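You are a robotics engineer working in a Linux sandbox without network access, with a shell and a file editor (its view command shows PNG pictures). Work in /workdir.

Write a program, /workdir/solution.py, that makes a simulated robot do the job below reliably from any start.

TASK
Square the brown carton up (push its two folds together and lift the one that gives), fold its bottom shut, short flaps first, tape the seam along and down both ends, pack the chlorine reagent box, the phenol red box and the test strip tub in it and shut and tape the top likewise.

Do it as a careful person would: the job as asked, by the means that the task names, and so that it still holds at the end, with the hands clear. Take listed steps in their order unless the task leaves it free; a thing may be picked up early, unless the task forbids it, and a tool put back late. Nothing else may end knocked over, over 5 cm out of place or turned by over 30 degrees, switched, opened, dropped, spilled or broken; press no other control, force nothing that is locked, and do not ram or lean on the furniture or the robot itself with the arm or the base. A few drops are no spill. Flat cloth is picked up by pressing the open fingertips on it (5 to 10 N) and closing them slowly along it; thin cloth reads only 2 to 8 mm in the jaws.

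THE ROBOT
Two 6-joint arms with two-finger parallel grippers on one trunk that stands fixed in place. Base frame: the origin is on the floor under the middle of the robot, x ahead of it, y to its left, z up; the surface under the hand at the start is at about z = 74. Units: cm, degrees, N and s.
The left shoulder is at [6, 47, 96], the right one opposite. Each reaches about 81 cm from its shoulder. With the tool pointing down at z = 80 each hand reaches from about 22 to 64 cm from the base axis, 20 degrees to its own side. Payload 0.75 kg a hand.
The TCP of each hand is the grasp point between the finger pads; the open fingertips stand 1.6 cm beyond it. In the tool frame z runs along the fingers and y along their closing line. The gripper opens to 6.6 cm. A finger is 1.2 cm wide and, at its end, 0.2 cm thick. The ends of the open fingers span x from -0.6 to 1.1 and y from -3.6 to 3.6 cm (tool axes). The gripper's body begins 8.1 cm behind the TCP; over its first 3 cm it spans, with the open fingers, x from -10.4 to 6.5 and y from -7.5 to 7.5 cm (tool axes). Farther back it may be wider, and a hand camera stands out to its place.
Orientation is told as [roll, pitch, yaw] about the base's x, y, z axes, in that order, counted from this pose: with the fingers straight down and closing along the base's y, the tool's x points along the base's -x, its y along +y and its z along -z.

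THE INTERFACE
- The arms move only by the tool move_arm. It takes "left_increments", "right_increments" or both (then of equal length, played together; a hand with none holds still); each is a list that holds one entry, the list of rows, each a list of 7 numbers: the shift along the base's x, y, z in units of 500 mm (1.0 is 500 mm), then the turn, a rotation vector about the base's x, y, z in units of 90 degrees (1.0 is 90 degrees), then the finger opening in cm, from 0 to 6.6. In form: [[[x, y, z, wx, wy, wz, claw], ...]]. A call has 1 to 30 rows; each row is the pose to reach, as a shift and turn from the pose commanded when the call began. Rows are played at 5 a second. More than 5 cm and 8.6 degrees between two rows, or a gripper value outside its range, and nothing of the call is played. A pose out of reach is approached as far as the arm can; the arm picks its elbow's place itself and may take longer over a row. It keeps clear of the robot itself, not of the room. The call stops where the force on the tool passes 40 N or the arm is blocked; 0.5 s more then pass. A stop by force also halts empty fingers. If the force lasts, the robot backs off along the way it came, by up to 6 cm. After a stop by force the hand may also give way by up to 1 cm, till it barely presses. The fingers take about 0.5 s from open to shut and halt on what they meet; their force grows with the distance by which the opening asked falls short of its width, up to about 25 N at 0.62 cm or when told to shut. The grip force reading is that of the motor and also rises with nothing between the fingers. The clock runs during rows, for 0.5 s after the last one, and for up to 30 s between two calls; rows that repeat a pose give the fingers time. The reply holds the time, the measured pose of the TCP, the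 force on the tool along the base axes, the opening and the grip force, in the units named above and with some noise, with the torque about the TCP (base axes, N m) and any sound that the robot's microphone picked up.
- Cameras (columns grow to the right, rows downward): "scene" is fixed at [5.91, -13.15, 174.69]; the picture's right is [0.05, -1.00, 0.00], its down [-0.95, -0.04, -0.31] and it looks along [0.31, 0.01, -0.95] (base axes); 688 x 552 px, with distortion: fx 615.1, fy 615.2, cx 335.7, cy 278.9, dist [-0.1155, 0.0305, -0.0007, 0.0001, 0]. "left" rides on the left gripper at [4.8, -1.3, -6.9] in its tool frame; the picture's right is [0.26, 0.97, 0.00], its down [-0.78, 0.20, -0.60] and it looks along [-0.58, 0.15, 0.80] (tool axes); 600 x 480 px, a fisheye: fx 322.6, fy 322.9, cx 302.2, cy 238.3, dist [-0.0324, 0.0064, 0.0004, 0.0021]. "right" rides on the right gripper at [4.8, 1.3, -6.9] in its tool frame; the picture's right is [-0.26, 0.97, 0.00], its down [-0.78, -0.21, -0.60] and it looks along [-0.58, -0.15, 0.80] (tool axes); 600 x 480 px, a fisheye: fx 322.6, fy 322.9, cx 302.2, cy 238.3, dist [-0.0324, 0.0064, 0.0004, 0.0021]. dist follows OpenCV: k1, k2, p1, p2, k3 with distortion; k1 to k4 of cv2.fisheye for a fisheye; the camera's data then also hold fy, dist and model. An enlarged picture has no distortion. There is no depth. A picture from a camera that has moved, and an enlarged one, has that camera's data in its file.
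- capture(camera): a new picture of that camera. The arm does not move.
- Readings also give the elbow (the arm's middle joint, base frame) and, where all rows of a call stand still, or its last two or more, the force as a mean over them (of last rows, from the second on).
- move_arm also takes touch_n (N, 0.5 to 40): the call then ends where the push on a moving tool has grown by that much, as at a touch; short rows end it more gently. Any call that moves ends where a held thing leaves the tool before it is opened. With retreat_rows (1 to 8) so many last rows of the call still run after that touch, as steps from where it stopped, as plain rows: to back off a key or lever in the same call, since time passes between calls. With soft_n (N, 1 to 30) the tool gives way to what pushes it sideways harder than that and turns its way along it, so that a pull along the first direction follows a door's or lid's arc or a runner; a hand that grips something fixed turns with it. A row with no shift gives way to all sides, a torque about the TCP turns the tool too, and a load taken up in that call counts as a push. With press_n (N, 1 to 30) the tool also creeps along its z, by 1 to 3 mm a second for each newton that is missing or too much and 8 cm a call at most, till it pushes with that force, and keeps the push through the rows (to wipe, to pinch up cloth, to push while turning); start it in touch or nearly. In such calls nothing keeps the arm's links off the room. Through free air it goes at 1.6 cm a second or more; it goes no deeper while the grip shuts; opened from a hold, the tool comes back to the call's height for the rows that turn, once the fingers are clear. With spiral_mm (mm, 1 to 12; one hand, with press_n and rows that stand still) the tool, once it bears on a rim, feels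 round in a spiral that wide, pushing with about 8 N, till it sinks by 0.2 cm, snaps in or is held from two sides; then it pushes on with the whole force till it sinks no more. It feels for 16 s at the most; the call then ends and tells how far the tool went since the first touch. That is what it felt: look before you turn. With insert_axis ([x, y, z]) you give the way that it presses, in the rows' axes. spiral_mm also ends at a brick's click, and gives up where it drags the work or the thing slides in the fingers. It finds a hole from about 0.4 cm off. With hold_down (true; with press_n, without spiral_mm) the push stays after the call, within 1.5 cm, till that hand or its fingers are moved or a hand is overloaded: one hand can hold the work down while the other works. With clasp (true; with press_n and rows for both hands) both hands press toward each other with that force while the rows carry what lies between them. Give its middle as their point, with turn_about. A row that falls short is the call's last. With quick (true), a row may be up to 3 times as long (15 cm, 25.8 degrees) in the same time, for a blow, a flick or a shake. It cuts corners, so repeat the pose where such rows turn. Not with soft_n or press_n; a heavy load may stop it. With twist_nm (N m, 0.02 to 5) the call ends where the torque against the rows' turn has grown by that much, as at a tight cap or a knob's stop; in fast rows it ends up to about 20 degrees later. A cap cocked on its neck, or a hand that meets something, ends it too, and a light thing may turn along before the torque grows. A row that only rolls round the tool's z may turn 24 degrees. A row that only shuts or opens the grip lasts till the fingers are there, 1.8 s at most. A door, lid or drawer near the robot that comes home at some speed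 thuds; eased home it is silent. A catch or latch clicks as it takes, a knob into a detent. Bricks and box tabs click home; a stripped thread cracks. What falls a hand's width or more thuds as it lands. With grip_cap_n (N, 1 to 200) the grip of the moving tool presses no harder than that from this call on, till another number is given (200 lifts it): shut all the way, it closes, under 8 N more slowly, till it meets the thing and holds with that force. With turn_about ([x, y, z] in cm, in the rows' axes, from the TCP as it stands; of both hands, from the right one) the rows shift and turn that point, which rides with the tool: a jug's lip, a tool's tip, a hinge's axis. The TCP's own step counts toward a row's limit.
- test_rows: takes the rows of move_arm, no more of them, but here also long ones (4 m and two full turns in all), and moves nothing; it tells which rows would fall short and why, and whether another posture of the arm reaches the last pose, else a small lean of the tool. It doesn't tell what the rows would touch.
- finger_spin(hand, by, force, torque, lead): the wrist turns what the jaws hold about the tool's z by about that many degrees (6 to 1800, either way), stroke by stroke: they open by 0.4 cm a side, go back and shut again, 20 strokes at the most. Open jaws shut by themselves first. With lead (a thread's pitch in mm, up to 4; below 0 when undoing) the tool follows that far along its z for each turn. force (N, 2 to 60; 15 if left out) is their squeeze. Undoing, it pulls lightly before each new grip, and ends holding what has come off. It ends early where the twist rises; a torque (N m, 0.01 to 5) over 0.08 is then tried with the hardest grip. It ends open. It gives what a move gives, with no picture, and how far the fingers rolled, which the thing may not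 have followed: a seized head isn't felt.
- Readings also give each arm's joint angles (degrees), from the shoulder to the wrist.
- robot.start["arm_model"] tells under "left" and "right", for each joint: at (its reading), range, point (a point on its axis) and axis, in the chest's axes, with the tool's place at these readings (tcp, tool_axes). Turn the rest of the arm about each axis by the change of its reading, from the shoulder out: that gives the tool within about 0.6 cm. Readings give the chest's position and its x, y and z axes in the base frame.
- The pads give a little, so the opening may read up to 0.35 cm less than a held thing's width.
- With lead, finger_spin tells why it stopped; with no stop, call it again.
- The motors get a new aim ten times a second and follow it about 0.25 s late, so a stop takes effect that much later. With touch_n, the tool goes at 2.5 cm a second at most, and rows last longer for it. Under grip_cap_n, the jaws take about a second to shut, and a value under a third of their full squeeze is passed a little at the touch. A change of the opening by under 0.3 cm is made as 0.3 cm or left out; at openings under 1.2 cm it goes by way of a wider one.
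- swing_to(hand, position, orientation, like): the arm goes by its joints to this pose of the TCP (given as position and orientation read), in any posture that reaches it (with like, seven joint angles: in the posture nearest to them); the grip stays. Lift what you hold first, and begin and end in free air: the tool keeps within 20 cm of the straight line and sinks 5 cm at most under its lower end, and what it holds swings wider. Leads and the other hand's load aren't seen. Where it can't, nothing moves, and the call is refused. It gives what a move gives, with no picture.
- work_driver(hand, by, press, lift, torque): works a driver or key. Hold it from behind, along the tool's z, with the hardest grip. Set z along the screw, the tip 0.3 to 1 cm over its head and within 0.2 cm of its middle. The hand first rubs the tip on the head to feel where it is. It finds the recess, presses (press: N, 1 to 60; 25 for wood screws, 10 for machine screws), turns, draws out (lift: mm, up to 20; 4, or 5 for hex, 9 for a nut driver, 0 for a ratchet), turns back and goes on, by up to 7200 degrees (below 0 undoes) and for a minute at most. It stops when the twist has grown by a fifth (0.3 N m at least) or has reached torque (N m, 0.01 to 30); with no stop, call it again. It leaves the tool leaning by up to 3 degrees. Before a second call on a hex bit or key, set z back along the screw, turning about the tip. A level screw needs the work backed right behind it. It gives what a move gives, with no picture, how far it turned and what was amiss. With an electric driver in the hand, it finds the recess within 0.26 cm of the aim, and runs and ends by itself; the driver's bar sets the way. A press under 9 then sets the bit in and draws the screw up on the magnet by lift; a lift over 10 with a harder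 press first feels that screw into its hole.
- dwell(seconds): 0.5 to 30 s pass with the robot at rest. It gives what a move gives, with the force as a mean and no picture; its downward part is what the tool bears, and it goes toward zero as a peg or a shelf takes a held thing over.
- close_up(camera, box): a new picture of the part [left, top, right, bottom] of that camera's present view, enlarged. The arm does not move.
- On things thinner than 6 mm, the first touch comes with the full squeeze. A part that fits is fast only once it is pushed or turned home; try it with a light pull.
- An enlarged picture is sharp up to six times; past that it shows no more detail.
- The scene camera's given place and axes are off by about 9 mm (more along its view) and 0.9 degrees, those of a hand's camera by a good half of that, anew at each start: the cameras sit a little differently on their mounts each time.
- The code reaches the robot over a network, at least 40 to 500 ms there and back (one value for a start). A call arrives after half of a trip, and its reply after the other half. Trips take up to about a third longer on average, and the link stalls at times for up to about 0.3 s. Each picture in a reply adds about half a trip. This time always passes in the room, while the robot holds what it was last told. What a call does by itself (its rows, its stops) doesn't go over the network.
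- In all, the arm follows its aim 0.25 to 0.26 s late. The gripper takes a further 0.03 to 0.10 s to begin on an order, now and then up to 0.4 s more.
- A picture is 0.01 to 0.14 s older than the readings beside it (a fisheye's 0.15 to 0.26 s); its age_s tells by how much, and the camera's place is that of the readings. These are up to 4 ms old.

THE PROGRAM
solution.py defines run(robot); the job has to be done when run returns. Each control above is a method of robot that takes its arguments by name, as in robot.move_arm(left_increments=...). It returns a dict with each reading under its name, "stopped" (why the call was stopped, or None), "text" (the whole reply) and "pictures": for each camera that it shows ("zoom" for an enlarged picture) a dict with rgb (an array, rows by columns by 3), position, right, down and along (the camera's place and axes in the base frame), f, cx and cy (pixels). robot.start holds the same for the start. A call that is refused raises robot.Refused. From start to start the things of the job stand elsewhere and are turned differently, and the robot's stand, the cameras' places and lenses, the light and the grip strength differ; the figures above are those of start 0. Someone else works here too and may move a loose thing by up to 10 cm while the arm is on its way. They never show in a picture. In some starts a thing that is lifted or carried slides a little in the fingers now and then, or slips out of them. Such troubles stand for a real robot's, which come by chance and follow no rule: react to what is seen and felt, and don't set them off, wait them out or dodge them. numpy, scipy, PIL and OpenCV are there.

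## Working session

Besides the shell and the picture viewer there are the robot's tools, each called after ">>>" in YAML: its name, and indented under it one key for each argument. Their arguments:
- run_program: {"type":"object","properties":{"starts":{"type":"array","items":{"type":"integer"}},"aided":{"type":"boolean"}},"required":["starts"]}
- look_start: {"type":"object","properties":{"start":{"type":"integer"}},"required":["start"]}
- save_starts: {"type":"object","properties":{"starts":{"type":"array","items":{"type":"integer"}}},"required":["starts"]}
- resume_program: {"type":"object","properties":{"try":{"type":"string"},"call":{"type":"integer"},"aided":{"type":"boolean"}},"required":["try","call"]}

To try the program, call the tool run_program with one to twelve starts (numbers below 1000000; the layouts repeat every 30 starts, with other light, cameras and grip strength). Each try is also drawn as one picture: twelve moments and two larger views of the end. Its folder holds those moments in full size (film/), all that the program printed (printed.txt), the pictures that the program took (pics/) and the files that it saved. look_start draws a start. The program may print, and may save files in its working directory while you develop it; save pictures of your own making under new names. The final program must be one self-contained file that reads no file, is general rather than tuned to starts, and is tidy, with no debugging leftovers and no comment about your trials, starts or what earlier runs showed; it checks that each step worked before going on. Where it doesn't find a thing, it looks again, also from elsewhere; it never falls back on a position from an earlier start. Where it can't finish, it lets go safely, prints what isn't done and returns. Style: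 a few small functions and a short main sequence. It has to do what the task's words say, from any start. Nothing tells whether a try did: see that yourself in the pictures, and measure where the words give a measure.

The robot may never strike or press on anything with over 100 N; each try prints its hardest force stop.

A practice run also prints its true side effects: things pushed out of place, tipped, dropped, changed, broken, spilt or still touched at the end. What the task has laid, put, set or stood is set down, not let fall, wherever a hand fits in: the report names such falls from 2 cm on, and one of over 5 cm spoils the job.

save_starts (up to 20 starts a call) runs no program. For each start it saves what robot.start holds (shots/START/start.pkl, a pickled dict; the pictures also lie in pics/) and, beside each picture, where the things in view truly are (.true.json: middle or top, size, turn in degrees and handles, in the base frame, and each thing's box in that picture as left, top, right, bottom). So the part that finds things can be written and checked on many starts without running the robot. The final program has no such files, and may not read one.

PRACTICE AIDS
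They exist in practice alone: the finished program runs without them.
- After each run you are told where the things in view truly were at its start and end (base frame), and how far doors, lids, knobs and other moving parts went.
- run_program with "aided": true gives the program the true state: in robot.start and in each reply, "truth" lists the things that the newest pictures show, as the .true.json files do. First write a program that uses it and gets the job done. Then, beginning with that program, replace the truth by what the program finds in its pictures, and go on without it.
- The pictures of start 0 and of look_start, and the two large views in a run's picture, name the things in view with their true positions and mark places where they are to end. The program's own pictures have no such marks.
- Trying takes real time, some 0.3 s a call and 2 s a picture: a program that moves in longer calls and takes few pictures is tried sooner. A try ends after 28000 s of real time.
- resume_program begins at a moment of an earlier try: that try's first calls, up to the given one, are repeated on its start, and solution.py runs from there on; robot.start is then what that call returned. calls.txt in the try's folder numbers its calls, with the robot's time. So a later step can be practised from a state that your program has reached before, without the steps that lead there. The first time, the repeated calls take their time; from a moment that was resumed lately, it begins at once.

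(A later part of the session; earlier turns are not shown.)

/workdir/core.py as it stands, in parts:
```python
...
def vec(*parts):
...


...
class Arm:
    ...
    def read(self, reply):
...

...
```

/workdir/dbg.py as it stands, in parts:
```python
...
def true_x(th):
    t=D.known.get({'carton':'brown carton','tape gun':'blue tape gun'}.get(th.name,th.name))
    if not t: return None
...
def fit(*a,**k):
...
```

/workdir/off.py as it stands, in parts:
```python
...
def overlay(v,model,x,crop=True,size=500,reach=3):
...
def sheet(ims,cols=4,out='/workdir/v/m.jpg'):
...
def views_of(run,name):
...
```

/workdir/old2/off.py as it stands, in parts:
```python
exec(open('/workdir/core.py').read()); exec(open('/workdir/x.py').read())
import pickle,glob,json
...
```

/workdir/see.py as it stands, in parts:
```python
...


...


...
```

```bash
cd /workdir && cut -c1-190 runs/068*/log.txt; python3 - <<'E'
exec(open('/workdir/off.py').read())
ims=[]
for r,n in [('067_start17',x) for x in ('f0050','f0053','f0073','f0108','f0123','f0275','f0279')]+[('067_start12','f0053')]:
    V,d=views_of(r,n); th={t.name:t for t in [flat_carton(),*contents()]}[d['name']]
    t=d['known'][d['name'].replace('carton','brown carton')]; g=vec(*t['centre'][:2],t['yaw']+90*(th.name=='carton'),*d['x'][3:])
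    if n=='f0275': g[3]=38
    x,s=fit(V,th.model,g,th.spread); print(n,x,s)
    ims+=[overlay(v,th.model,x,size=360) for v in V]
sheet(ims,5)
E
```

```text
[109] == 3 square the carton up t=185
[113] find carton lr [44.6 -1.1 -0 1] err [-0.4 -0.2 -0] s0.98 moved 0.0 W=2
[114] loosen:r(rig, carton, {le| L[-14.38 -2.18 9.3] e[-0.6 -0.2 -0.7] F[-3 10 3] R[-8.46 -27.83 10.3] e[0 0.2 0.3] F[1 -0 4] C [0.4 0.2 0] z74.2 t0 W=2
[116] find carton lr [44.7 -1.1 -0.2 2] err [-0.3 -0.2 -0.2] s0.94 moved 0.1 W=2
[117] loosen:r(rig, carton, {le| L[-14.47 -2.13 0.79] e[-0.6 -0.1 -0.7] F[-3 10 4] R[-8.38 -27.89 1.79] e[0.2 0.2 0.3] F[-2 -0 5] C [0.3 0.2 0.2] z74.2 t0 W=2
[118] loosen:r(rig, carton, {le| L[-14 -2.44 1.16] e[-0.1 -0.4 -0.3] F[3 -14 -6] R[-8.51 -28.05 1.45] e[0 0 -0.1] F[2 1 3] C [0.3 0.2 0.2] z74.2 t0 W=2
[119] loosen:r(rig, carton, {le| L[-13.84 -2.15 1.46] e[0.1 -0.1 -0] F[2 -12 -6] C [0.3 0.2 0.2] z74.2 t0 W=2
[120] loosen:bear(arm, -Z * 3, | L[-13.94 -1.86 1.28] e[-0.1 0.2 -0.2] F[2 -11 -5] C [0.3 0.2 0.2] z74.2 t0 W=2
[121] loosen:bear(arm, -Z * 3, | L[-13.97 -1.79 0.68] e[-0.1 0.3 -0.6] F[-0 1 3] C [0.3 0.2 0.2] z74.2 t0 W=2
[122] loosen:bear(arm, -Z * 3, | L[-13.99 -1.87 0.14] e[-0.1 0.2 -0.5] F[-2 10 4] C [0.3 0.2 0.2] z74.2 t0 W=2
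[123] loosen:bear(arm, -Z * 3, | L[-13.97 -1.9 0.05] e[-0.1 0.2 -0.1] F[-6 12 9] C [0.3 0.2 0.2] z74.2 t0 W=2
[124] loosen:shift(arm, Z * (0.| L[-13.9 -2.05 0.58] e[-0 0 -0.1] F[3 -11 -6] C [0.3 0.2 0.2] z74.2 t0 W=2
[125] loosen:bear(arm, -Z * 3, | R[-8.76 -28.16 1.28] e[-0.2 -0.1 -0.2] F[-1 1 2] C [0.3 0.2 0.2] z74.2 t0 W=2
[126] loosen:bear(arm, -Z * 3, | R[-8.85 -28.16 1.04] e[-0.3 -0.1 -0.2] F[-1 -1 4] C [0.3 0.2 0.2] z74.2 t0 W=2
[127] loosen:bear(arm, -Z * 3, | R[-8.76 -28.19 0.81] e[-0.2 -0.1 -0.2] F[-4 -2 4] C [0.3 0.2 0.2] z74.2 t0 W=2
[128] loosen:bear(arm, -Z * 3, | R[-8.71 -28.19 0.69] e[-0.2 -0.1 -0.1] F[-4 -2 4] C [0.3 0.2 0.2] z74.2 t0 W=2
[129] loosen:bear(arm, -Z * 3, | R[-8.72 -28.22 0.51] e[-0.2 -0.2 -0.2] F[-4 -0 5] C [0.3 0.2 0.2] z74.2 t0 W=2
[130] loosen:bear(arm, -Z * 3, | R[-8.72 -28.22 0.34] e[-0.2 -0.2 -0.2] F[-5 -2 4] C [0.3 0.2 0.2] z74.2 t0 W=2
[131] loosen:bear(arm, -Z * 3, | R[-8.68 -28.19 0.28] e[-0.2 -0.1 -0.1] F[-7 -4 10] C [0.3 0.2 0.2] z74.2 t0 W=2
[132] loosen:shift(arm, Z * (0.| R[-8.56 -28.17 0.39] e[-0 -0.1 -0.1] F[-1 -1 -7] C [0.3 0.2 0.2] z74.2 t0 W=2
[133] loosen:settle(arm)| R[-8.52 -28.02 0.52] e[0 0 0] F[-0 -1 -5] C [0.3 0.2 0.2] z74.2 t0 W=2
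[134] loosen:shift(left, across| L[-12.01 -2.1 0.42] e[-0.1 -0 -0.2] F[-4 11 3] C [0.6 0.1 0.2] z74.2 t0 W=2
[135] loosen:bear(left, -Z * 6,| L[-12.04 -2.24 0.33] e[-0.1 -0.2 -0.3] F[-0 -5 7] C [0.6 0.1 0.2] z74.2 t0 W=2
[136] loosen:bear(left, -Z * 6,| L[-12.04 -2.25 0.31] e[-0.2 -0.2 -0] F[-4 4 11] C [0.6 0.1 0.2] z74.2 t0 W=2
[137] loosen:shift(right, along| R[-8.24 -25.4 0.37] e[0.3 -0.8 -0.1] F[-5 -7 3] C [0.7 0.2 0.2] z74.2 t0 W=2
[138] loosen:go(right, *arc, sp| R[-8.16 -24.5 5.93] e[0.4 -1.3 -0.7] F[4 -5 -16] C [0.8 0.2 0.2] z74.7 t2 W=17 bb=-5 fb=-2 lb=3 rb=6
[139] loosen:go(right, *arc[::-| R[-8.52 -28.98 0.97] e[0 0.1 0.2] F[6 1 -7] C [0.8 0.3 0.2] z74.2 t0 W=3 bb=-1 rb=1
[140] loosen:shift(left, Z * 1.| L[-13.56 -1.82 7.02] e[-0.1 0.2 -0.5] F[-0 -1 -5] C [0.6 0.5 0.2] z74.2 t0 W=3 bb=-1 rb=1
[144] find carton lr [44.9 -0.9 0.1 2.3] err [-0.4 -0.3 0.1] s0.98 moved 0.3 W=3 bb=-1 rb=1
[145] stop_l:r(rig, carton, {le| L[-0.28 12.74 7.96] e[-0.3 0 -0] F[-7 4 4] w0.0 R[-0.44 -28.08 7.96] e[-0.4 -0.1 -0] F[-2 -0 4] w0.0 C [0.4 0.3 -0.1] z74.2 t0 W=3 bb=-1 rb=1
[147] find carton lr [45 -0.8 0.3 3.5] err [-0.3 -0.2 0.3] s0.90 moved 0.1 W=3 bb=-1 rb=1
[148] stop_l:r(rig, carton, {le| L[-0.14 12.66 1.46] e[-0.2 0 -0] F[-7 3 4] w0.0 R[-0.3 -28.05 1.65] e[-0.2 0 0.1] F[-6 -1 4] w0.0 C [0.4 0.2 -0.3] z74.2 t0 W=3 bb=-1 rb=1
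[149] stop_l:r(rig, carton, {le| L[-0.06 12.66 1.47] e[-0.1 0 -0] F[-7 4 4] w0.0 R[-0.04 -28.1 1.37] e[0.1 -0 -0.1] F[-4 -0 2] w0.0 C [0.4 0.2 -0.3] z74.2 t0 W=3 bb=-1 rb=1
[150] stop_l:r(rig, carton, {le| R[0.06 -27.97 1.61] e[0.2 0.1 0.1] F[2 1 -6] w0.0 C [0.4 0.2 -0.3] z74.2 t0 W=3 bb=-1 rb=1
[151] stop_l:r(rig, carton, {le| R[-0.06 -28.09 1.58] e[0 -0 0.1] F[-4 -0 3] w0.0 C [0.4 0.2 -0.3] z74.2 t0 W=3 bb=-1 rb=1
[152] stop_l:bear(left, -Z * 3,| L[-0.11 12.72 1.26] e[-0.1 0.1 -0.2] F[-4 3 3] w0.0 C [0.4 0.2 -0.3] z74.2 t0 W=3 bb=-1 rb=1
[153] stop_l:bear(left, -Z * 3,| L[-0.18 12.74 0.96] e[-0.2 0.1 -0.3] F[-5 3 4] w0.0 C [0.4 0.2 -0.3] z74.2 t0 W=3 bb=-1 rb=1
[154] stop_l:bear(left, -Z * 3,| L[-0.23 12.75 0.66] e[-0.2 0.1 -0.3] F[-6 4 4] w0.0 C [0.4 0.2 -0.3] z74.2 t0 W=3 bb=-1 rb=1
[155] stop_l:bear(left, -Z * 3,| L[-0.22 12.7 0.39] e[-0.2 0.1 -0.3] F[-6 4 5] w0.0 C [0.4 0.2 -0.3] z74.2 t0 W=3 bb=-1 rb=1
[156] stop_l:bear(left, -Z * 3,| L[-0.2 12.71 0.16] e[-0.2 0.1 -0.2] F[-4 3 4] w0.0 C [0.4 0.2 -0.3] z74.2 t0 W=3 bb=-1 rb=1
[157] stop_l:bear(left, -Z * 3,| L[-0.2 12.71 0.02] e[-0.2 0.1 -0.1] F[-7 4 6] w0.0 C [0.4 0.2 -0.3] z74.2 t0 W=3 bb=-1 rb=1
[158] stop_l:bear(left, -Z * 3,| L[-0.17 12.69 0.01] e[-0.2 0 -0] F[-7 5 8] w0.0 C [0.4 0.2 -0.3] z74.2 t0 W=3 bb=-1 rb=1
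[159] stop_l:shift(left, carton| L[0.45 12 0.03] e[0.4 1.1 0] F[-8 9 6] w0.0 C [0.4 0.2 -0.3] z74.2 t0 W=3 bb=-1 rb=1
[160] push_f:go(arm, carton.at(| R[-0.22 -25.71 1.3] e[-0.2 -0.1 -0.1] F[-6 -2 5] w0.0 C [0.4 0.5 -0.3] z74.2 t0 W=3 bb=-1 rb=1
[162] push_f:go(arm, *[carton.a| R[-0.15 -9 14.48] e[-0.1 0 -0] F[-6 -3 3] w0.0 C [0.4 0.8 -0.3] z74.2 t0 W=4 bb=-1 rb=1
[163] push_f:go(arm, *[carton.a| R[-0.22 -18.79 13.72] e[-0.2 -0 -0] F[9 3 -4] w0.0 C [0.4 0.8 -0.3] z74.2 t0 W=4 bb=-1 rb=1
[164] push_f:shift(arm, carton.| R[-0.19 -24.84 16.71] e[-0.2 -0.1 -0.1] F[9 2 -4] w0.0 C [0.4 0.8 -0.3] z74.2 t0 W=4 bb=-1 rb=1
[168] find carton lr [44.8 -0.5 1 2.3] err [-0.4 -0.3 0] s0.98 moved 0.4 W=3 bb=-1 rb=1
[169] loosen:r(rig, carton, {le| L[-14.14 -2.28 9.93] e[-0.3 -0.3 -0.1] F[0 3 1] R[-8.52 -27.83 10.09] e[-0 0.2 0.1] F[1 0 3] C [0.4 0.3 -0] z74.2 t0 W=3 bb=-1 rb=1
[171] find carton lr [44.8 -0.4 0.9 3.2] err [-0.4 -0.2 -0.1] s0.93 moved 0.1 W=3 bb=-1 rb=1
[172] loosen:r(rig, carton, {le| L[-14.22 -2.38 1.65] e[-0.4 -0.3 0.1] F[-1 3 3] R[-8.64 -27.86 1.73] e[-0.1 0.2 0.2] F[-4 -2 4] C [0.4 0.2 0.1] z74.2 t0 W=3 bb=-1 rb=1
[173] loosen:r(rig, carton, {le| L[-13.76 -1.94 1.34] e[0.1 0.1 -0.2] F[1 -2 2] R[-8.5 -28.04 1.5] e[0 0 -0] F[-6 -0 3] C [0.4 0.2 0.1] z74.2 t0 W=3 bb=-1 rb=1
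[174] loosen:r(rig, carton, {le| L[-13.81 -1.97 1.35] e[0 0.1 -0.1] F[-1 4 3] C [0.4 0.2 0.1] z74.2 t0 W=3 bb=-1 rb=1
[175] loosen:r(rig, carton, {le| L[-13.78 -2.09 1.57] e[0.1 -0 0.1] F[2 -11 -5] C [0.4 0.2 0.1] z74.2 t0 W=3 bb=-1 rb=1
[176] loosen:bear(arm, -Z * 3, | L[-13.91 -2.03 1.48] e[-0.1 0 -0] F[2 -8 -4] C [0.4 0.2 0.1] z74.2 t0 W=3 bb=-1 rb=1
[177] loosen:shift(arm, Z * (0.| L[-13.9 -2.06 2.18] e[-0 0 0.1] F[3 -10 -5] C [0.4 0.2 0.1] z74.2 t0 W=3 bb=-1 rb=1
[178] loosen:bear(arm, -Z * 3, | R[-8.37 -28.09 1.29] e[0.1 -0 -0.2] F[-0 1 3] C [0.4 0.2 0.1] z74.2 t0 W=3 bb=-1 rb=1
[179] loosen:bear(arm, -Z * 3, | R[-8.41 -28.1 1.08] e[0.1 -0 -0.2] F[-1 -0 4] C [0.4 0.2 0.1] z74.2 t0 W=3 bb=-1 rb=1
[180] loosen:bear(arm, -Z * 3, | R[-8.42 -28.08 0.91] e[0.1 -0 -0.2] F[-2 0 4] C [0.4 0.2 0.1] z74.2 t0 W=3 bb=-1 rb=1
[181] loosen:bear(arm, -Z * 3, | R[-8.43 -28.08 0.72] e[0.1 -0 -0.2] F[-2 -1 4] C [0.4 0.2 0.1] z74.2 t0 W=3 bb=-1 rb=1
[182] loosen:bear(arm, -Z * 3, | R[-8.42 -28.16 0.57] e[0.1 -0.1 -0.1] F[-3 0 4] C [0.4 0.2 0.1] z74.2 t0 W=3 bb=-1 rb=1
[183] loosen:bear(arm, -Z * 3, | R[-8.45 -28.17 0.42] e[0.1 -0.1 -0.2] F[-3 -2 4] C [0.4 0.2 0.1] z74.2 t0 W=3 bb=-1 rb=1
[184] loosen:bear(arm, -Z * 3, | R[-8.46 -28.13 0.28] e[0.1 -0.1 -0.1] F[-4 -1 6] C [0.4 0.2 0.1] z74.2 t0 W=3 bb=-1 rb=1
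[185] loosen:bear(arm, -Z * 3, | R[-8.45 -28.15 0.25] e[0.1 -0.1 -0] F[-4 -4 11] C [0.4 0.2 0.1] z74.2 t0 W=3 bb=-1 rb=1
[186] loosen:shift(arm, Z * (0.| R[-8.4 -28.22 0.43] e[0.1 -0.1 -0] F[2 1 -5] C [0.4 0.2 0.1] z74.2 t0 W=3 bb=-1 rb=1
[187] loosen:settle(arm)| R[-8.42 -28.02 0.51] e[0.1 0.1 0.1] F[5 1 -6] C [0.4 0.2 0.1] z74.2 t0 W=3 bb=-1 rb=1
[188] loosen:settle(arm)| R[-8.6 -28.09 0.44] e[-0.1 -0 -0] F[1 -0 2] C [0.4 0.2 0.1] z74.2 t0 W=3 bb=-1 rb=1
[189] loosen:shift(left, across| L[-11.93 -1.99 2.05] e[-0.1 0.1 -0] F[-4 11 2] C [0.4 0.2 0.1] z74.2 t0 W=3 bb=-1 rb=1
[190] loosen:bear(left, -Z * 6,| L[-12.04 -1.96 1.48] e[-0.2 0.1 -0.6] F[0 -2 3] C [0.4 0.2 0.1] z74.2 t0 W=3 bb=-1 rb=1
[191] loosen:bear(left, -Z * 6,| L[-12.04 -1.92 1.14] e[-0.2 0.2 -0.3] F[-3 4 7] C [0.4 0.2 0.1] z74.2 t0 W=2 bb=-1 rb=1
[192] loosen:bear(left, -Z * 6,| L[-12.01 -1.97 1.1] e[-0.1 0.1 -0] F[-2 7 10] C [0.4 0.1 0.1] z74.2 t0 W=2 bb=-1 rb=1
[193] loosen:shift(right, along| R[-8.38 -25.39 0.32] e[0.1 -0.8 -0.1] F[-7 -10 11] C [0.5 0.2 0.1] z74.2 t0 W=2 bb=-1 rb=1
[194] loosen:go(right, *arc, sp| R[-7.62 -25.13 5.65] e[0.9 -1.9 -0.9] F[6 -8 -15] C [0.2 0.7 2.1] z79.2 t14 W=2 bb=-8 fb=-10 lb=10 rb=8
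[195] loosen:go(right, *arc[::-| R[-8.49 -29.06 0.83] e[0 0 0.1] F[6 1 -8] C [0.7 0.2 0.1] z74.2 t0 W=2 bb=-1 lb=1 rb=1
[196] loosen:shift(left, Z * 1.| L[-13.47 -2.12 8.36] e[-0 -0 0.1] F[1 -0 -4] C [0.5 0.4 0.1] z74.2 t0 W=2 bb=-1 rb=1
[200] find carton lr [44.9 -0.2 1.1 1] err [-0.4 -0.2 0.1] s0.98 moved 0.2 W=2 bb=-1 rb=1
[201] stop_l:r(rig, carton, {le| L[-0.18 12.71 8.07] e[-0.2 0 0.1] F[-6 4 2] w0.0 R[-0.22 -27.8 8.02] e[-0.2 0.2 0] F[-6 -1 4] w0.0 C [0.4 0.2 -0.1] z74.2 t0 W=2 bb=-1 rb=1
[203] find carton lr [44.9 -0.2 1.2 2.3] err [-0.4 -0.2 0.2] s0.87 moved 0.0 W=2 bb=-1 rb=1
[204] stop_l:r(rig, carton, {le| L[-0.27 12.62 1.66] e[-0.3 -0.1 0.2] F[-7 4 5] w0.0 R[-0.42 -27.81 1.54] e[-0.4 0.2 0] F[-5 -0 4] w0.0 C [0.4 0.2 -0.2] z74.2 t0 W=2 bb=-1 rb=1
[205] stop_l:r(rig, carton, {le| L[0.01 12.66 1.49] e[-0 -0 -0] F[-5 4 4] w0.0 R[-0 -28.08 1.48] e[0 -0.1 -0] F[-6 -1 3] w0.0 C [0.4 0.2 -0.2] z74.2 t0 W=2 bb=-1 rb=1
[206] stop_l:bear(left, -Z * 3,| L[0.1 12.7 1.26] e[0.1 0 -0.2] F[-4 2 3] w0.0 C [0.4 0.2 -0.2] z74.2 t0 W=2 bb=-1 rb=1
[207] stop_l:bear(left, -Z * 3,| L[0.01 12.77 0.89] e[-0 0.1 -0.4] F[-4 3 4] w0.0 C [0.4 0.2 -0.2] z74.2 t0 W=2 bb=-1 rb=1
[208] stop_l:bear(left, -Z * 3,| L[-0.03 12.77 0.47] e[-0 0.1 -0.4] F[-5 4 4] w0.0 C [0.4 0.2 -0.2] z74.2 t0 W=2 bb=-1 rb=1
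[209] stop_l:bear(left, -Z * 3,| L[-0.04 12.8 0.08] e[-0.1 0.1 -0.4] F[-5 3 4] w0.0 C [0.4 0.2 -0.2] z74.2 t0 W=2 bb=-1 rb=1
[210] stop_l:bear(left, -Z * 3,| L[-0.04 12.76 0.01] e[-0.1 0.1 -0.1] F[-9 7 11] w0.0 C [0.4 0.2 -0.2] z74.2 t0 W=2 bb=-1 rb=1
[211] stop_l:shift(left, carton| L[0.62 12.18 0.01] e[0.6 1.2 0] F[-13 14 17] w0.0 C [0.4 0.2 -0.2] z74.2 t0 W=2 bb=-1 rb=1
[212] push_f:go(arm, carton.at(| R[0.09 -25.63 1.32] e[0.1 -0.1 -0] F[-7 -1 4] w0.0 C [0.4 0.6 -0.2] z74.2 t0 W=2 bb=-1 rb=1
[214] push_f:go(arm, *[carton.a| R[0.02 -8.97 14.51] e[0 0 0] F[-6 -4 1] w0.0 C [0.4 0.7 -0.2] z74.2 t0 W=2 bb=-1 rb=1
[215] push_f:go(arm, *[carton.a| R[-0.07 -18.78 13.65] e[-0.1 -0 -0.1] F[10 3 -4] w0.0 C [0.4 0.7 -0.2] z74.2 t0 W=2 bb=-1 rb=1
[216] push_f:shift(arm, carton.| R[-0.02 -24.74 16.7] e[-0 0 -0.1] F[9 3 -4] w0.0 C [0.4 0.7 -0.2] z74.2 t0 W=2 bb=-1 rb=1
[220] find carton lr [44.9 0.2 0.8 1.1] err [-0.4 -0.3 -0.2] s0.98 moved 0.4 W=2 bb=-1 rb=1
[221] loosen:r(rig, carton, {le| L[-14.12 -2 10.06] e[-0.3 -0 0.1] F[-2 10 2] R[-8.65 -27.96 10.18] e[-0.1 0 0.2] F[1 0 3] C [0.4 0.3 0.2] z74.2 t0 W=2 bb=-1 rb=1
[223] find carton lr [45 0.3 0.7 2] err [-0.3 -0.2 -0.3] s0.93 moved 0.1 W=2 bb=-1 rb=1
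[224] loosen:r(rig, carton, {le| L[-14.17 -2 1.57] e[-0.3 0.1 0.1] F[-3 10 4] R[-8.49 -27.9 1.77] e[0 0.2 0.3] F[-0 -1 4] C [0.3 0.2 0.3] z74.2 t0 W=2 bb=-1 rb=1
[225] loosen:r(rig, carton, {le| L[-13.84 -2.38 1.57] e[-0 -0.3 0.1] F[-3 4 4] R[-8.59 -28.11 1.43] e[-0.1 -0 -0.1] F[-6 -0 4] C [0.3 0.2 0.3] z74.2 t0 W=2 bb=-1 rb=1
[226] loosen:r(rig, carton, {le| L[-13.8 -2.12 1.39] e[0 -0 -0.1] F[-2 8 3] C [0.3 0.2 0.3] z74.2 t0 W=2 bb=-1 rb=1
[227] loosen:r(rig, carton, {le| R[-8.39 -28.03 1.54] e[0.1 0.1 0] F[4 1 -6] C [0.3 0.2 0.3] z74.2 t0 W=2 bb=-1 rb=1
[228] loosen:bear(arm, -Z * 3, | L[-13.84 -2.14 1.25] e[-0 -0 -0.2] F[-0 -2 2] C [0.3 0.2 0.3] z74.2 t0 W=2 bb=-1 rb=1
[229] loosen:bear(arm, -Z * 3, | L[-13.88 -2.04 0.85] e[-0.1 0.1 -0.4] F[-1 3 3] C [0.3 0.2 0.3] z74.2 t0 W=2 bb=-1 rb=1
[230] loosen:bear(arm, -Z * 3, | L[-13.87 -1.92 0.39] e[-0.1 0.2 -0.5] F[-1 4 3] C [0.3 0.2 0.3] z74.2 t0 W=2 bb=-1 rb=1
[231] loosen:bear(arm, -Z * 3, | L[-13.91 -1.86 0.01] e[-0.1 0.2 -0.4] F[-4 11 7] C [0.3 0.2 0.3] z74.2 t0 W=2 bb=-1 rb=1
[232] loosen:bear(arm, -Z * 3, | L[-13.91 -1.89 -0.01] e[-0.1 0.2 -0] F[-5 13 12] C [0.3 0.2 0.3] z74.2 t0 W=2 bb=-1 rb=1
[233] loosen:shift(arm, Z * (0.| L[-13.91 -1.99 0.49] e[-0.1 0.1 -0.1] F[3 -13 -5] C [0.3 0.2 0.3] z74.2 t0 W=2 bb=-1 rb=1
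[234] loosen:settle(arm)| L[-13.76 -2.11 0.68] e[0.1 -0 0.1] F[1 -7 -6] C [0.3 0.2 0.3] z74.2 t0 W=2 bb=-1 rb=1
[235] loosen:bear(arm, -Z * 3, | R[-8.25 -27.98 1.72] e[0.3 0.1 0.2] F[2 1 -5] C [0.3 0.2 0.3] z74.2 t0 W=2 bb=-1 rb=1
[236] loosen:shift(arm, Z * (0.| R[-8.3 -28.07 1.99] e[0.2 0 0.1] F[2 2 -6] C [0.3 0.2 0.3] z74.2 t0 W=2 bb=-1 rb=1
[237] loosen:settle(arm)| R[-8.51 -28.11 2.01] e[-0 -0 0.1] F[5 2 -6] C [0.3 0.2 0.3] z74.2 t0 W=2 bb=-1 rb=1
[238] loosen:shift(left, across| L[-11.89 -1.96 0.43] e[-0.1 0.1 -0.2] F[-4 11 4] C [0.7 0.1 -0.7] z74.2 t0 W=2 bb=-1 rb=1
[239] loosen:bear(left, -Z * 6,| L[-11.88 -2.03 0.3] e[-0.1 0.1 -0.3] F[-2 3 8] C [0.7 0.1 -0.7] z74.2 t0 W=2 bb=-1 rb=1
[240] loosen:bear(left, -Z * 6,| L[-11.83 -2.08 0.29] e[-0 0 -0] F[-2 3 11] C [0.8 -0 -0.7] z74.2 t0 W=2 bb=-1 rb=1
[241] loosen:shift(right, along| R[-8.71 -24.62 1.96] e[-0.2 -0 0] F[-4 -2 4] C [0.8 -0 -0.7] z74.2 t0 W=2 bb=-1 rb=1
[242] loosen:go(right, *arc, sp| R[-8.5 -23.35 8.16] e[-0 -0 0.1] F[1 -0 -5] C [0.8 -0 -0.7] z74.2 t0 W=2 bb=-1 rb=1
[243] loosen:go(right, *arc[::-| R[-8.5 -29 2.41] e[-0 0.1 0.2] F[5 2 -7] C [0.8 -0 -0.7] z74.2 t0 W=2 bb=-1 rb=1
[244] loosen:shift(left, Z * 1.| L[-13.31 -2.09 7.52] e[0.1 0 0] F[0 0 -4] C [0.7 0.1 -0.7] z74.2 t0 W=2 bb=-1 rb=1
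[248] find carton lr [45.3 0.1 0.2 1.2] err [-0.4 -0.3 0.2] s0.98 moved 0.4 W=2 bb=-1 rb=1
[249] stop_l:r(rig, carton, {le| L[-0.1 12.76 7.96] e[-0.1 0.1 -0] F[-6 3 3] w0.0 R[-0.1 -28 8.07] e[-0.1 0 0.1] F[-5 -1 2] w0.0 C [0.4 0.3 -0.2] z74.2 t0 W=2 bb=-1 rb=1
[251] find carton lr [45.4 0.2 0.3 2.3] err [-0.3 -0.2 0.3] s0.92 moved 0.1 W=2 bb=-1 rb=1
[252] stop_l:r(rig, carton, {le| L[-0.25 12.68 1.46] e[-0.2 0 -0] F[-6 4 3] w0.0 R[-0.3 -28.08 1.45] e[-0.2 -0 -0.1] F[-6 -0 5] w0.0 C [0.3 0.2 -0.3] z74.2 t0 W=2 bb=-1 rb=1
[253] stop_l:r(rig, carton, {le| L[0.17 12.55 1.59] e[0.2 -0.1 0.1] F[-7 3 4] w0.0 R[0.09 -28.05 1.53] e[0.2 0 0] F[-6 -2 3] w0.0 C [0.3 0.2 -0.3] z74.2 t0 W=2 bb=-1 rb=1
[254] stop_l:r(rig, carton, {le| L[-0.01 12.63 1.45] e[0 0 -0.1] F[-1 -0 3] w0.0 R[-0.11 -28.11 1.47] e[-0 -0 -0] F[7 -0 -6] w0.0 C [0.3 0.2 -0.3] z74.2 t0 W=2 bb=-1 rb=1
[255] stop_l:bear(left, -Z * 3,| L[-0.18 12.78 1.23] e[-0.2 0.1 -0.3] F[2 1 4] w0.0 C [0.3 0.2 -0.3] z74.2 t0 W=2 bb=-1 rb=1
[256] stop_l:bear(left, -Z * 3,| L[-0.2 12.75 0.94] e[-0.2 0.1 -0.3] F[-6 3 4] w0.0 C [0.3 0.2 -0.3] z74.2 t0 W=2 bb=-1 rb=1
[257] stop_l:bear(left, -Z * 3,| L[-0.2 12.75 0.6] e[-0.2 0.1 -0.3] F[-6 3 5] w0.0 C [0.3 0.2 -0.3] z74.2 t0 W=2 bb=-1 rb=1
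< truncated lines 124-225 >
...] loosen:settle(arm)| L[-13.76 -2.08 0.65] e[0.1 -0 0] F[-2 7 3] C [0.4 0.2 -0.2] z74.2 t0 W=4 bb=-1
[383] loosen:settle(arm)| L[-13.92 -2.13 0.6] e[-0 -0.1 -0] F[-2 10 4] C [0.4 0.2 -0.2] z74.2 t0 W=4 bb=-1
[384] loosen:bear(arm, -Z * 3, | R[-8.55 -28.02 1.56] e[-0.1 0 0.1] F[5 1 -3] C [0.4 0.2 -0.2] z74.2 t0 W=4 bb=-1
[385] loosen:shift(arm, Z * (0.| R[-8.75 -28.06 1.56] e[-0.3 -0 -0.2] F[2 2 -6] C [0.4 0.2 -0.2] z74.2 t0 W=4 bb=-1
[386] loosen:settle(arm)| R[-8.54 -27.96 1.76] e[-0 0.1 -0] F[-0 0 -6] C [0.4 0.2 -0.2] z74.2 t0 W=4 bb=-1
[387] loosen:shift(left, across| L[-11.88 -1.97 0.55] e[-0 0.1 -0.1] F[-3 8 3] C [0.6 0.1 -0.2] z74.2 t0 W=4 bb=-1
[388] loosen:bear(left, -Z * 6,| L[-11.9 -1.96 0.32] e[-0 0.1 -0.3] F[-2 4 7] C [0.6 0.1 -0.2] z74.2 t0 W=4 bb=-1
[389] loosen:bear(left, -Z * 6,| L[-11.9 -1.95 0.29] e[-0 0.1 -0] F[-5 11 12] C [0.6 0.1 -0.2] z74.2 t0 W=4 bb=-1
[390] loosen:shift(right, along| R[-7.97 -25.59 1.66] e[0.5 -1.1 -0.1] F[-5 -9 5] C [0.7 0.3 0.8] z74.2 t0 W=4
[391] loosen:go(right, *arc, sp| R[-8.31 -23.17 8.02] e[0.2 0.1 0.2] F[2 2 -5] C [0.8 0.4 0.8] z74.2 t0 W=2 bb=-1
[392] loosen:go(right, *arc[::-| R[-8.41 -28.99 2.19] e[0.1 0 0.1] F[6 2 -6] C [0.8 0.4 0.8] z74.2 t0 W=2 bb=-1
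[393] loosen:shift(left, Z * 1.| L[-13.41 -1.99 7.61] e[0.1 0 0.1] F[0 0 -6] C [0.7 0.5 0.8] z74.2 t0 W=2 bb=-1
[397] find carton lr [46.2 2.4 1 1.6] err [-0.4 -0.3 -0] s0.95 moved 0.4 W=2 bb=-1
[398] stop_l:r(rig, carton, {le| L[-0.07 12.72 8.03] e[-0.1 0 0] F[-6 4 3] w0.0 R[-0.15 -27.96 8.12] e[-0.2 0 0.1] F[-7 -1 3] w0.0 C [0.4 0.2 0] z74.2 t0 W=2 bb=-1
[400] find carton lr [46.3 2.5 0.9 2.5] err [-0.3 -0.2 -0.1] s0.88 moved 0.1 W=2 bb=-1
[401] stop_l:r(rig, carton, {le| L[-0.39 12.68 1.57] e[-0.2 -0 0.1] F[-5 4 4] w0.0 R[-0.17 -27.93 1.58] e[-0.1 0.1 0.1] F[-5 -1 4] w0.0 C [0.3 0.2 0.1] z74.2 t0 W=2 bb=-1
[402] stop_l:r(rig, carton, {le| L[-0.06 12.7 1.54] e[0.1 0 0] F[-7 5 3] w0.0 R[-0.08 -27.97 1.52] e[-0 0 0] F[-4 -1 2] w0.0 C [0.3 0.2 0.1] z74.2 t0 W=2 bb=-1
[403] stop_l:bear(left, -Z * 3,| L[0.02 12.81 1.25] e[0.2 0.1 -0.3] F[-4 3 4] w0.0 C [0.3 0.2 0.1] z74.2 t0 W=2 bb=-1
[404] stop_l:bear(left, -Z * 3,| L[-0.08 12.85 0.89] e[0.1 0.2 -0.4] F[-6 3 4] w0.0 C [0.3 0.2 0.1] z74.2 t0 W=2 bb=-1
[405] stop_l:bear(left, -Z * 3,| L[-0.16 12.85 0.53] e[-0 0.2 -0.4] F[-6 4 4] w0.0 C [0.3 0.2 0.1] z74.2 t0 W=2 bb=-1
[406] stop_l:bear(left, -Z * 3,| L[-0.14 12.86 0.19] e[0 0.2 -0.3] F[-5 3 5] w0.0 C [0.3 0.2 0.1] z74.2 t0 W=2 bb=-1
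[407] stop_l:bear(left, -Z * 3,| L[-0.12 12.8 0.01] e[0 0.1 -0.2] F[-6 4 7] w0.0 C [0.3 0.2 0.1] z74.2 t0 W=2 bb=-1
[408] stop_l:bear(left, -Z * 3,| L[-0.11 12.79 0] e[0 0.1 -0] F[-10 5 10] w0.0 C [0.3 0.2 0.1] z74.2 t0 W=2 bb=-1
[409] stop_l:shift(left, carton| L[0.49 12.19 0.01] e[0.6 1.2 0] F[-10 14 14] w0.0 C [0.3 0.2 0.1] z74.2 t0 W=2 bb=-1
[410] push_f:go(arm, carton.at(| R[-0.09 -25.65 1.39] e[-0.1 -0.1 0] F[-6 -3 5] w0.0 C [0.3 0.6 0.1] z74.2 t0 W=2 bb=-1
[412] push_f:go(arm, *[carton.a| R[0.1 -9 14.48] e[0.1 0 -0] F[-8 -5 0] w0.0 C [0.3 0.6 0.1] z74.2 t0 W=2 bb=-1
[413] push_f:go(arm, *[carton.a| R[-0.13 -18.77 13.76] e[-0.1 -0 -0] F[11 3 -3] w0.0 C [0.3 0.6 0.1] z74.2 t0 W=2 bb=-1
[414] push_f:shift(arm, carton.| R[-0.16 -24.85 16.71] e[-0.2 -0.1 -0.1] F[8 2 -4] w0.0 C [0.3 0.6 0.1] z74.2 t0 W=2 bb=-1
[418] find carton lr [46.2 2.9 0.9 1.6] err [-0.4 -0.2 -0.1] s0.94 moved 0.5 W=2 bb=-1
[419] loosen:r(rig, carton, {le| L[-14.11 -1.97 10.01] e[-0.3 0 0] F[-3 9 2] R[-8.55 -28.04 10.13] e[-0 -0 0.1] F[0 -1 3] C [0.4 0.2 0.1] z74.2 t0 W=2 bb=-1
[421] find carton lr [46.3 2.9 0.7 2.5] err [-0.3 -0.2 -0.3] s0.95 moved 0.1 W=2 bb=-1
[422] loosen:r(rig, carton, {le| L[-14.16 -2.05 1.43] e[-0.3 -0 -0.1] F[-3 10 4] R[-8.52 -28 1.73] e[-0.1 0 0.2] F[-4 -2 4] C [0.3 0.2 0.3] z74.2 t0 W=2 bb=-1
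[423] loosen:r(rig, carton, {le| L[-13.88 -2.16 1.44] e[-0 -0.1 -0.1] F[-2 6 3] R[-8.6 -28.12 1.44] e[-0.1 -0.1 -0.1] F[-6 -2 4] C [0.3 0.2 0.3] z74.2 t0 W=2 bb=-1
[424] loosen:r(rig, carton, {le| L[-13.77 -1.98 1.37] e[0.1 0.1 -0.1] F[2 -4 1] R[-8.39 -28.03 1.45] e[0.1 -0 -0] F[-4 -2 3] C [0.3 0.2 0.3] z74.2 t0 W=2 bb=-1
[425] loosen:r(rig, carton, {le| L[-13.77 -1.92 1.42] e[0.1 0.1 -0.1] F[-3 8 2] C [0.3 0.2 0.3] z74.2 t0 W=2 bb=-1
[426] loosen:bear(arm, -Z * 3, | L[-13.91 -1.89 1.3] e[-0.1 0.2 -0.2] F[-2 8 3] C [0.3 0.2 0.3] z74.2 t0 W=2 bb=-1
[427] loosen:bear(arm, -Z * 3, | L[-13.89 -1.96 1.14] e[-0 0.1 -0.2] F[-2 4 3] C [0.3 0.2 0.3] z74.2 t0 W=2 bb=-1
[428] loosen:bear(arm, -Z * 3, | L[-13.92 -1.92 0.96] e[-0.1 0.1 -0.2] F[-2 4 2] C [0.3 0.2 0.3] z74.2 t0 W=2 bb=-1
[429] loosen:bear(arm, -Z * 3, | L[-13.9 -1.97 0.82] e[-0 0.1 -0.1] F[-2 6 4] C [0.3 0.2 0.3] z74.2 t0 W=2 bb=-1
[430] loosen:bear(arm, -Z * 3, | L[-13.9 -1.94 0.63] e[-0 0.1 -0.2] F[-1 5 3] C [0.3 0.2 0.3] z74.2 t0 W=2 bb=-1
[431] loosen:bear(arm, -Z * 3, | L[-13.88 -1.96 0.47] e[-0 0.1 -0.2] F[-2 5 4] C [0.3 0.2 0.3] z74.2 t0 W=2 bb=-1
[432] loosen:bear(arm, -Z * 3, | L[-13.88 -1.95 0.3] e[-0 0.1 -0.2] F[-2 5 4] C [0.3 0.2 0.3] z74.2 t0 W=2 bb=-1
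[433] loosen:bear(arm, -Z * 3, | L[-13.88 -1.95 0.11] e[-0 0.1 -0.2] F[-1 6 4] C [0.3 0.2 0.3] z74.2 t0 W=2 bb=-1
[434] loosen:bear(arm, -Z * 3, | L[-13.9 -1.96 0.02] e[-0 0.1 -0.1] F[-2 7 5] C [0.3 0.2 0.3] z74.2 t0 W=2 bb=-1
[435] loosen:shift(arm, Z * (0.| L[-13.79 -2.14 0.85] e[0.1 -0.1 0.2] F[2 -9 -7] C [0.3 0.2 0.3] z74.2 t0 W=2 bb=-1
[436] loosen:settle(arm)| L[-13.87 -2 0.68] e[-0 0 0.1] F[1 -3 2] C [0.3 0.2 0.3] z74.2 t0 W=2 bb=-1
[437] loosen:bear(arm, -Z * 3, | R[-8.34 -28 1.29] e[0.1 0 -0.2] F[-3 -1 3] C [0.3 0.2 0.3] z74.2 t0 W=2 bb=-1
[438] loosen:bear(arm, -Z * 3, | R[-8.36 -28.03 1.13] e[0.1 -0 -0.2] F[-3 -1 4] C [0.3 0.2 0.3] z74.2 t0 W=2 bb=-1
[439] loosen:bear(arm, -Z * 3, | R[-8.4 -28 0.95] e[0.1 0 -0.2] F[-2 -1 4] C [0.3 0.2 0.3] z74.2 t0 W=2 bb=-1
[440] loosen:bear(arm, -Z * 3, | R[-8.45 -27.99 0.75] e[0 0 -0.2] F[-3 -1 4] C [0.3 0.2 0.3] z74.2 t0 W=2 bb=-1
[441] loosen:bear(arm, -Z * 3, | R[-8.42 -27.98 0.58] e[0 0 -0.2] F[-2 -1 4] C [0.3 0.2 0.3] z74.2 t0 W=2 bb=-1
[442] loosen:bear(arm, -Z * 3, | R[-8.46 -27.96 0.36] e[0 0.1 -0.2] F[-3 -1 4] C [0.3 0.2 0.3] z74.2 t0 W=2 bb=-1
[443] loosen:bear(arm, -Z * 3, | R[-8.49 -28 0.3] e[-0 0 -0.1] F[-6 -3 8] C [0.3 0.2 0.3] z74.2 t0 W=2 bb=-1
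[444] loosen:shift(arm, Z * (0.| R[-8.31 -28.04 0.47] e[0.1 -0 -0] F[1 -0 -7] C [0.3 0.2 0.3] z74.2 t0 W=2 bb=-1
[445] loosen:settle(arm)| R[-8.36 -27.99 0.51] e[0.1 0 0] F[4 2 -6] C [0.3 0.2 0.3] z74.2 t0 W=2 bb=-1
[446] loosen:shift(left, across| L[-11.97 -1.89 0.64] e[-0.1 0.2 0] F[-5 10 3] C [0.7 0.1 -0.7] z74.2 t0 W=2 bb=-1
[447] loosen:bear(left, -Z * 6,| L[-12.01 -1.9 0.31] e[-0.2 0.1 -0.3] F[-4 7 7] C [0.7 0.1 -0.7] z74.2 t0 W=2 bb=-1
[448] loosen:bear(left, -Z * 6,| L[-11.98 -1.93 0.28] e[-0.1 0.1 -0] F[-5 9 11] C [0.7 0.1 -0.7] z74.2 t0 W=2 bb=-1
[449] loosen:shift(right, along| R[-8.1 -25.09 0.45] e[0.4 -0.6 -0] F[-5 -6 4] C [0.8 0.2 -0.7] z74.2 t0 W=4 bb=-1
[450] loosen:go(right, *arc, sp| R[-8.18 -24.25 5.75] e[0.3 -1 -0.8] F[2 -2 -14] C [0.9 0.1 0.3] z74.9 t2 W=17 bb=-5 fb=-3 lb=4 rb=6
[451] loosen:go(right, *arc[::-| R[-8.37 -29.02 0.95] e[0.1 0 0.2] F[6 3 -8] C [0.9 0.1 0.3] z74.2 t0 W=4 bb=-1 lb=1 rb=1
[452] loosen:shift(left, Z * 1.| L[-13.52 -2.1 7.59] e[-0.1 -0.1 0.1] F[1 -0 -5] C [0.8 0.3 -0.7] z74.2 t0 W=4 bb=-1 lb=1 rb=1
[456] find carton lr [46.7 2.9 0.6 3.5] err [-0.4 -0.3 0.6] s0.93 moved 0.4 W=4 bb=-1 lb=1 rb=1
[457] stop_l:r(rig, carton, {le| L[-0.04 12.8 8.07] e[-0 0.1 0.1] F[-6 3 3] w0.0 R[-0.1 -28.02 8.17] e[-0.1 -0 0.2] F[-7 -1 2] w0.0 C [0.4 0.3 -0.6] z74.2 t0 W=4 bb=-1 lb=1 rb=1
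[459] find carton lr [46.8 2.9 0.5 4.1] err [-0.3 -0.3 0.5] s0.88 moved 0.1 W=4 bb=-1 lb=1 rb=1
[460] stop_l:r(rig, carton, {le| L[-0.17 12.84 1.55] e[-0.1 0.1 0] F[-6 4 4] w0.0 R[-0.28 -28.03 1.61] e[-0.2 -0 0.1] F[-6 -2 4] w0.0 C [0.4 0.3 -0.5] z74.2 t0 W=4 bb=-1 lb=1 rb=1
[461] stop_l:r(rig, carton, {le| L[-0.1 12.77 1.38] e[0 0.1 -0.1] F[-7 3 3] w0.0 R[0.09 -27.98 1.59] e[0.2 0 0.1] F[-7 -1 3] w0.0 C [0.4 0.3 -0.5] z74.2 t0 W=4 bb=-1 lb=1 rb=1
[462] stop_l:r(rig, carton, {le| L[0.08 12.63 1.63] e[0.2 -0.1 0.1] F[2 -0 -5] w0.0 R[-0.22 -28.05 1.31] e[-0.1 -0 -0.2] F[-4 -1 3] w0.0 C [0.4 0.3 -0.5] z74.2 t0 W=4 bb=-1 lb=1 rb=1
[463] stop_l:r(rig, carton, {le| L[0.12 12.65 1.61] e[0.2 -0 0.1] F[8 -3 -6] w0.0 R[0.01 -27.98 1.5] e[0.1 0 -0] F[0 1 -7] w0.0 C [0.4 0.3 -0.5] z74.2 t0 W=4 bb=-1 lb=1 rb=1
[464] stop_l:bear(left, -Z * 3,| L[0 12.68 1.5] e[0.1 -0 0] F[6 -2 -4] w0.0 C [0.4 0.3 -0.5] z74.2 t0 W=4 bb=-1 lb=1 rb=1
[465] stop_l:shift(left, carton| L[-0.38 11.09 1.01] e[-0.3 0.1 -0.5] F[-6 3 5] w0.0 C [0.4 0.3 -0.5] z74.2 t0 W=4 bb=-1 lb=1 rb=1
[466] push_f:go(arm, carton.at(| R[0.06 -25.57 1.38] e[0.1 -0 0] F[-6 -4 4] w0.0 C [0.4 0.7 -0.5] z74.2 t0 W=4 bb=-1 lb=1 rb=1
[468] push_f:go(arm, *[carton.a| R[-0.15 -8.96 14.48] e[-0.1 0 -0] F[-6 -5 1] w0.0 C [0.5 0.9 -0.5] z74.2 t0 W=4 bb=-1 lb=1 rb=1
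[469] push_f:go(arm, *[carton.a| R[-0.09 -18.78 13.65] e[-0.1 -0 -0.1] F[11 4 -4] w0.0 C [0.5 0.9 -0.5] z74.2 t0 W=4 bb=-1 lb=1 rb=1
[470] push_f:shift(arm, carton.| R[-0.01 -24.75 16.82] e[-0 0 0] F[10 3 -4] w0.0 C [0.5 0.9 -0.5] z74.2 t0 W=4 bb=-1 lb=1 rb=1
[474] find carton lr [46.7 3.6 0.2 3.7] err [-0.5 -0.2 0.2] s0.93 moved 0.7 W=4 bb=-1 lb=1 rb=1
[475] loosen:r(rig, carton, {le| L[-14.11 -1.98 9.93] e[-0.3 0 -0.1] F[-3 9 3] R[-8.58 -27.89 10.13] e[-0.1 0.1 0.1] F[1 -0 3] C [0.5 0.2 -0.2] z74.2 t0 W=4 bb=-1 lb=1 rb=1
[477] find carton lr [46.8 3.6 -0 4.5] err [-0.4 -0.2 -0] s0.91 moved 0.1 W=4 bb=-1 lb=1 rb=1
[478] loosen:r(rig, carton, {le| L[-14.13 -2.14 1.52] e[-0.3 -0 0] F[-2 5 3] R[-8.48 -27.99 1.78] e[-0 0.1 0.3] F[-3 -2 3] C [0.4 0.2 0] z74.2 t0 W=4 bb=-1 lb=1 rb=1
[479] loosen:r(rig, carton, {le| L[-13.9 -2.17 1.46] e[-0.1 -0.1 -0] F[0 -3 3] R[-8.53 -28.12 1.37] e[-0.1 -0 -0.1] F[-5 -1 3] C [0.4 0.2 0] z74.2 t0 W=4 bb=-1 lb=1 rb=1
[480] loosen:r(rig, carton, {le| R[-8.28 -28.11 1.52] e[0.2 -0 0] F[4 0 -6] C [0.4 0.2 0] z74.2 t0 W=4 bb=-1 lb=1 rb=1
[481] loosen:r(rig, carton, {le| R[-8.27 -28.11 1.54] e[0.2 -0 0] F[3 1 -5] C [0.4 0.2 0] z74.2 t0 W=4 bb=-1 lb=1 rb=1
[482] loosen:bear(arm, -Z * 3, | L[-13.95 -1.9 0.96] e[-0.1 0.2 -0.5] F[-1 -2 1] C [0.4 0.2 0] z74.2 t0 W=4 bb=-1 lb=1 rb=1
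[483] loosen:bear(arm, -Z * 3, | L[-13.96 -1.9 0.62] e[-0.1 0.2 -0.3] F[-3 7 3] C [0.4 0.2 0] z74.2 t0 W=4 bb=-1 lb=1 rb=1
[484] loosen:bear(arm, -Z * 3, | L[-13.97 -1.89 0.38] e[-0.1 0.2 -0.2] F[-2 7 3] C [0.4 0.2 0] z74.2 t0 W=4 bb=-1 lb=1 rb=1
[485] loosen:bear(arm, -Z * 3, | L[-13.94 -1.89 0.07] e[-0.1 0.2 -0.3] F[-2 8 3] C [0.4 0.2 0] z74.2 t0 W=4 bb=-1 lb=1 rb=1
[486] loosen:bear(arm, -Z * 3, | L[-13.93 -1.91 0.02] e[-0.1 0.2 -0] F[-5 11 8] C [0.4 0.2 0] z74.2 t0 W=4 bb=-1 lb=1 rb=1
[487] loosen:shift(arm, Z * (0.| L[-13.86 -2.03 0.65] e[-0 0.1 0] F[2 -6 -6] C [0.4 0.2 0] z74.2 t0 W=4 bb=-1 lb=1 rb=1
[488] loosen:bear(arm, -Z * 3, | R[-8.3 -28.16 1.62] e[0.1 -0.1 0.1] F[1 -1 -2] C [0.4 0.2 0] z74.2 t0 W=4 bb=-1 lb=1 rb=1
[489] loosen:shift(arm, Z * (0.| R[-8.34 -28.2 1.74] e[0.1 -0.1 -0.1] F[4 1 -7] C [0.4 0.2 0] z74.2 t0 W=4 bb=-1 lb=1 rb=1
[490] loosen:settle(arm)| R[-8.34 -27.98 1.96] e[0.1 0.1 0.1] F[3 2 -5] C [0.4 0.2 0] z74.2 t0 W=4 bb=-1 lb=1 rb=1
[491] loosen:settle(arm)| R[-8.44 -28.07 1.93] e[0 0 0.1] F[2 1 -5] C [0.4 0.2 0] z74.2 t0 W=4 bb=-1 lb=1 rb=1
[492] loosen:shift(left, across| L[-11.89 -2.05 0.57] e[-0 0.1 -0] F[-3 8 3] C [0.5 0.2 0] z74.2 t0 W=4 bb=-1 lb=1 rb=1
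[493] loosen:bear(left, -Z * 6,| L[-11.92 -2.02 0.31] e[-0.1 0.1 -0.3] F[-2 8 7] C [0.5 0.2 0] z74.2 t0 W=4 bb=-1 lb=1 rb=1
[494] loosen:bear(left, -Z * 6,| L[-11.92 -2.02 0.28] e[-0.1 0.1 -0] F[-4 10 11] C [0.5 0.2 0] z74.2 t0 W=4 bb=-1 rb=1
[495] loosen:shift(right, along| R[-8.2 -25.55 1.51] e[0.2 -1 -0.3] F[-6 -8 4] C [0.6 0.4 1] z74.2 t0 W=4 bb=-1
[496] loosen:go(right, *arc, sp| R[-8.07 -24.7 6.82] e[0.4 -1.4 -1.1] F[4 -4 -16] C [0.8 0.5 1] z74.6 t2 W=17 bb=-9 fb=-1 lb=2
[497] loosen:go(right, *arc[::-| R[-8.42 -29.04 2.26] e[0 0 0.1] F[5 3 -7] C [0.8 0.5 1] z74.2 t0 W=4 bb=-1
[498] loosen:shift(left, Z * 1.| L[-13.49 -2.18 7.63] e[-0 -0.1 0.2] F[1 -0 -4] C [0.7 0.6 1] z74.2 t0 W=4 bb=-1
[502] find carton lr [47.1 4 1 3.6] err [-0.4 -0.2 -0] s0.94 moved 0.5 W=4 bb=-1
[503] stop_l:r(rig, carton, {le| L[-0.06 12.69 8] e[-0.1 -0 -0] F[-7 3 3] w0.0 R[-0.07 -27.9 8.17] e[-0.1 0.1 0.2] F[-6 -3 3] w0.0 C [0.5 0.2 0] z74.2 t0 W=4 bb=-1
[505] find carton lr [47.2 4 0.8 4.4] err [-0.3 -0.2 -0.2] s0.90 moved 0.1 W=4 bb=-1
[506] stop_l:r(rig, carton, {le| L[-0.38 12.64 1.55] e[-0.2 -0.1 0.1] F[-6 3 3] w0.0 R[-0.32 -27.79 1.69] e[-0.2 0.2 0.2] F[-6 -1 4] w0.0 C [0.3 0.2 0.2] z74.2 t0 W=4 bb=-1
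[507] stop_l:r(rig, carton, {le| L[-0.07 12.63 1.53] e[0.1 -0.1 0] F[-7 3 5] w0.0 R[0.09 -28.05 1.48] e[0.2 -0.1 -0] F[-5 -1 3] w0.0 C [0.3 0.2 0.2] z74.2 t0 W=4 bb=-1
[508] stop_l:r(rig, carton, {le| L[-0.02 12.77 1.61] e[0.2 0 0.1] F[8 -3 -8] w0.0 R[0.06 -28.03 1.47] e[0.1 -0.1 -0] F[10 2 -7] w0.0 C [0.3 0.2 0.2] z74.2 t0 W=4 bb=-1
[509] stop_l:r(rig, carton, {le| L[-0.12 12.67 1.5] e[0.1 -0.1 0] F[2 -1 2] w0.0 R[-0.17 -27.97 1.53] e[-0.1 -0 0] F[5 1 -4] w0.0 C [0.3 0.2 0.2] z74.2 t0 W=4 bb=-1
[510] stop_l:bear(left, -Z * 3,| L[-0.35 12.77 1.14] e[-0.2 0 -0.4] F[0 0 2] w0.0 C [0.3 0.2 0.2] z74.2 t0 W=4 bb=-1
[511] stop_l:bear(left, -Z * 3,| L[-0.44 12.78 0.68] e[-0.3 0 -0.5] F[-6 3 4] w0.0 C [0.3 0.2 0.2] z74.2 t0 W=4 bb=-1
[512] stop_l:bear(left, -Z * 3,| L[-0.48 12.78 0.34] e[-0.3 0 -0.3] F[-5 2 4] w0.0 C [0.3 0.2 0.2] z74.2 t0 W=4 bb=-1
[513] stop_l:bear(left, -Z * 3,| L[-0.45 12.76 0] e[-0.3 0 -0.3] F[-6 3 4] w0.0 C [0.3 0.2 0.2] z74.2 t0 W=4 bb=-1
[514] stop_l:bear(left, -Z * 3,| L[-0.43 12.75 -0.02] e[-0.3 0 -0] F[-10 6 12] w0.0 C [0.3 0.2 0.2] z74.2 t0 W=4 bb=-1
[515] stop_l:shift(left, carton| L[0.17 12.25 0] e[0.3 1.2 0] F[-13 13 17] w0.0 C [0.3 0.2 0.2] z74.2 t0 W=4 bb=-1
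[516] push_f:go(arm, carton.at(| R[0.06 -25.77 1.27] e[0.1 -0.2 -0.1] F[-7 -2 4] w0.0 C [0.3 0.4 0.2] z74.2 t0 W=4 bb=-1
[518] push_f:go(arm, *[carton.a| R[0.1 -8.94 14.57] e[0.1 0.1 0.1] F[-8 -4 1] w0.0 C [0.3 0.8 0.2] z74.2 t0 W=4 bb=-1
[519] push_f:go(arm, *[carton.a| R[0.01 -18.83 13.76] e[0 -0.1 -0] F[11 3 -3] w0.0 C [0.3 0.8 0.2] z74.2 t0 W=4 bb=-1
[520] push_f:shift(arm, carton.| R[0.18 -24.87 16.78] e[0.2 -0.1 0] F[10 3 -4] w0.0 C [0.3 0.8 0.2] z74.2 t0 W=4 bb=-1
[520] TROUBLE the carton does not stay square ['square']
[520] L[47.4 16 74] e[0.5 0.9 0] F[-8 9 12] w0.0 R[47.7 -20.9 90.8] e[0.2 -0.1 0] F[10 3 -4] w0.0 C[47.5, 4.8, 74.2] y-89 t0 W=4 bb=-1
f0050 [ 45.07  17.07 179.29] 0.6471281999770105
f0053 [  54.06   -7.79 -118.08] 0.5271612956147869
f0073 [ 45.33  17.01 178.89] 0.6750412874072517
f0108 [  46.01   -0.16 -123.9 ] 0.7102469327351634
f0123 [ 27.19  25.79 -91.11] 0.7572934433755859
f0275 [46.55 -1.07 -3.39 36.83] 0.8598441452129614
f0279 [46.67 -0.9  -3.27 38.1 ] 0.3588767571159378
f0053 [ 31.18  26.72 141.28] 0.5682965991966572
```

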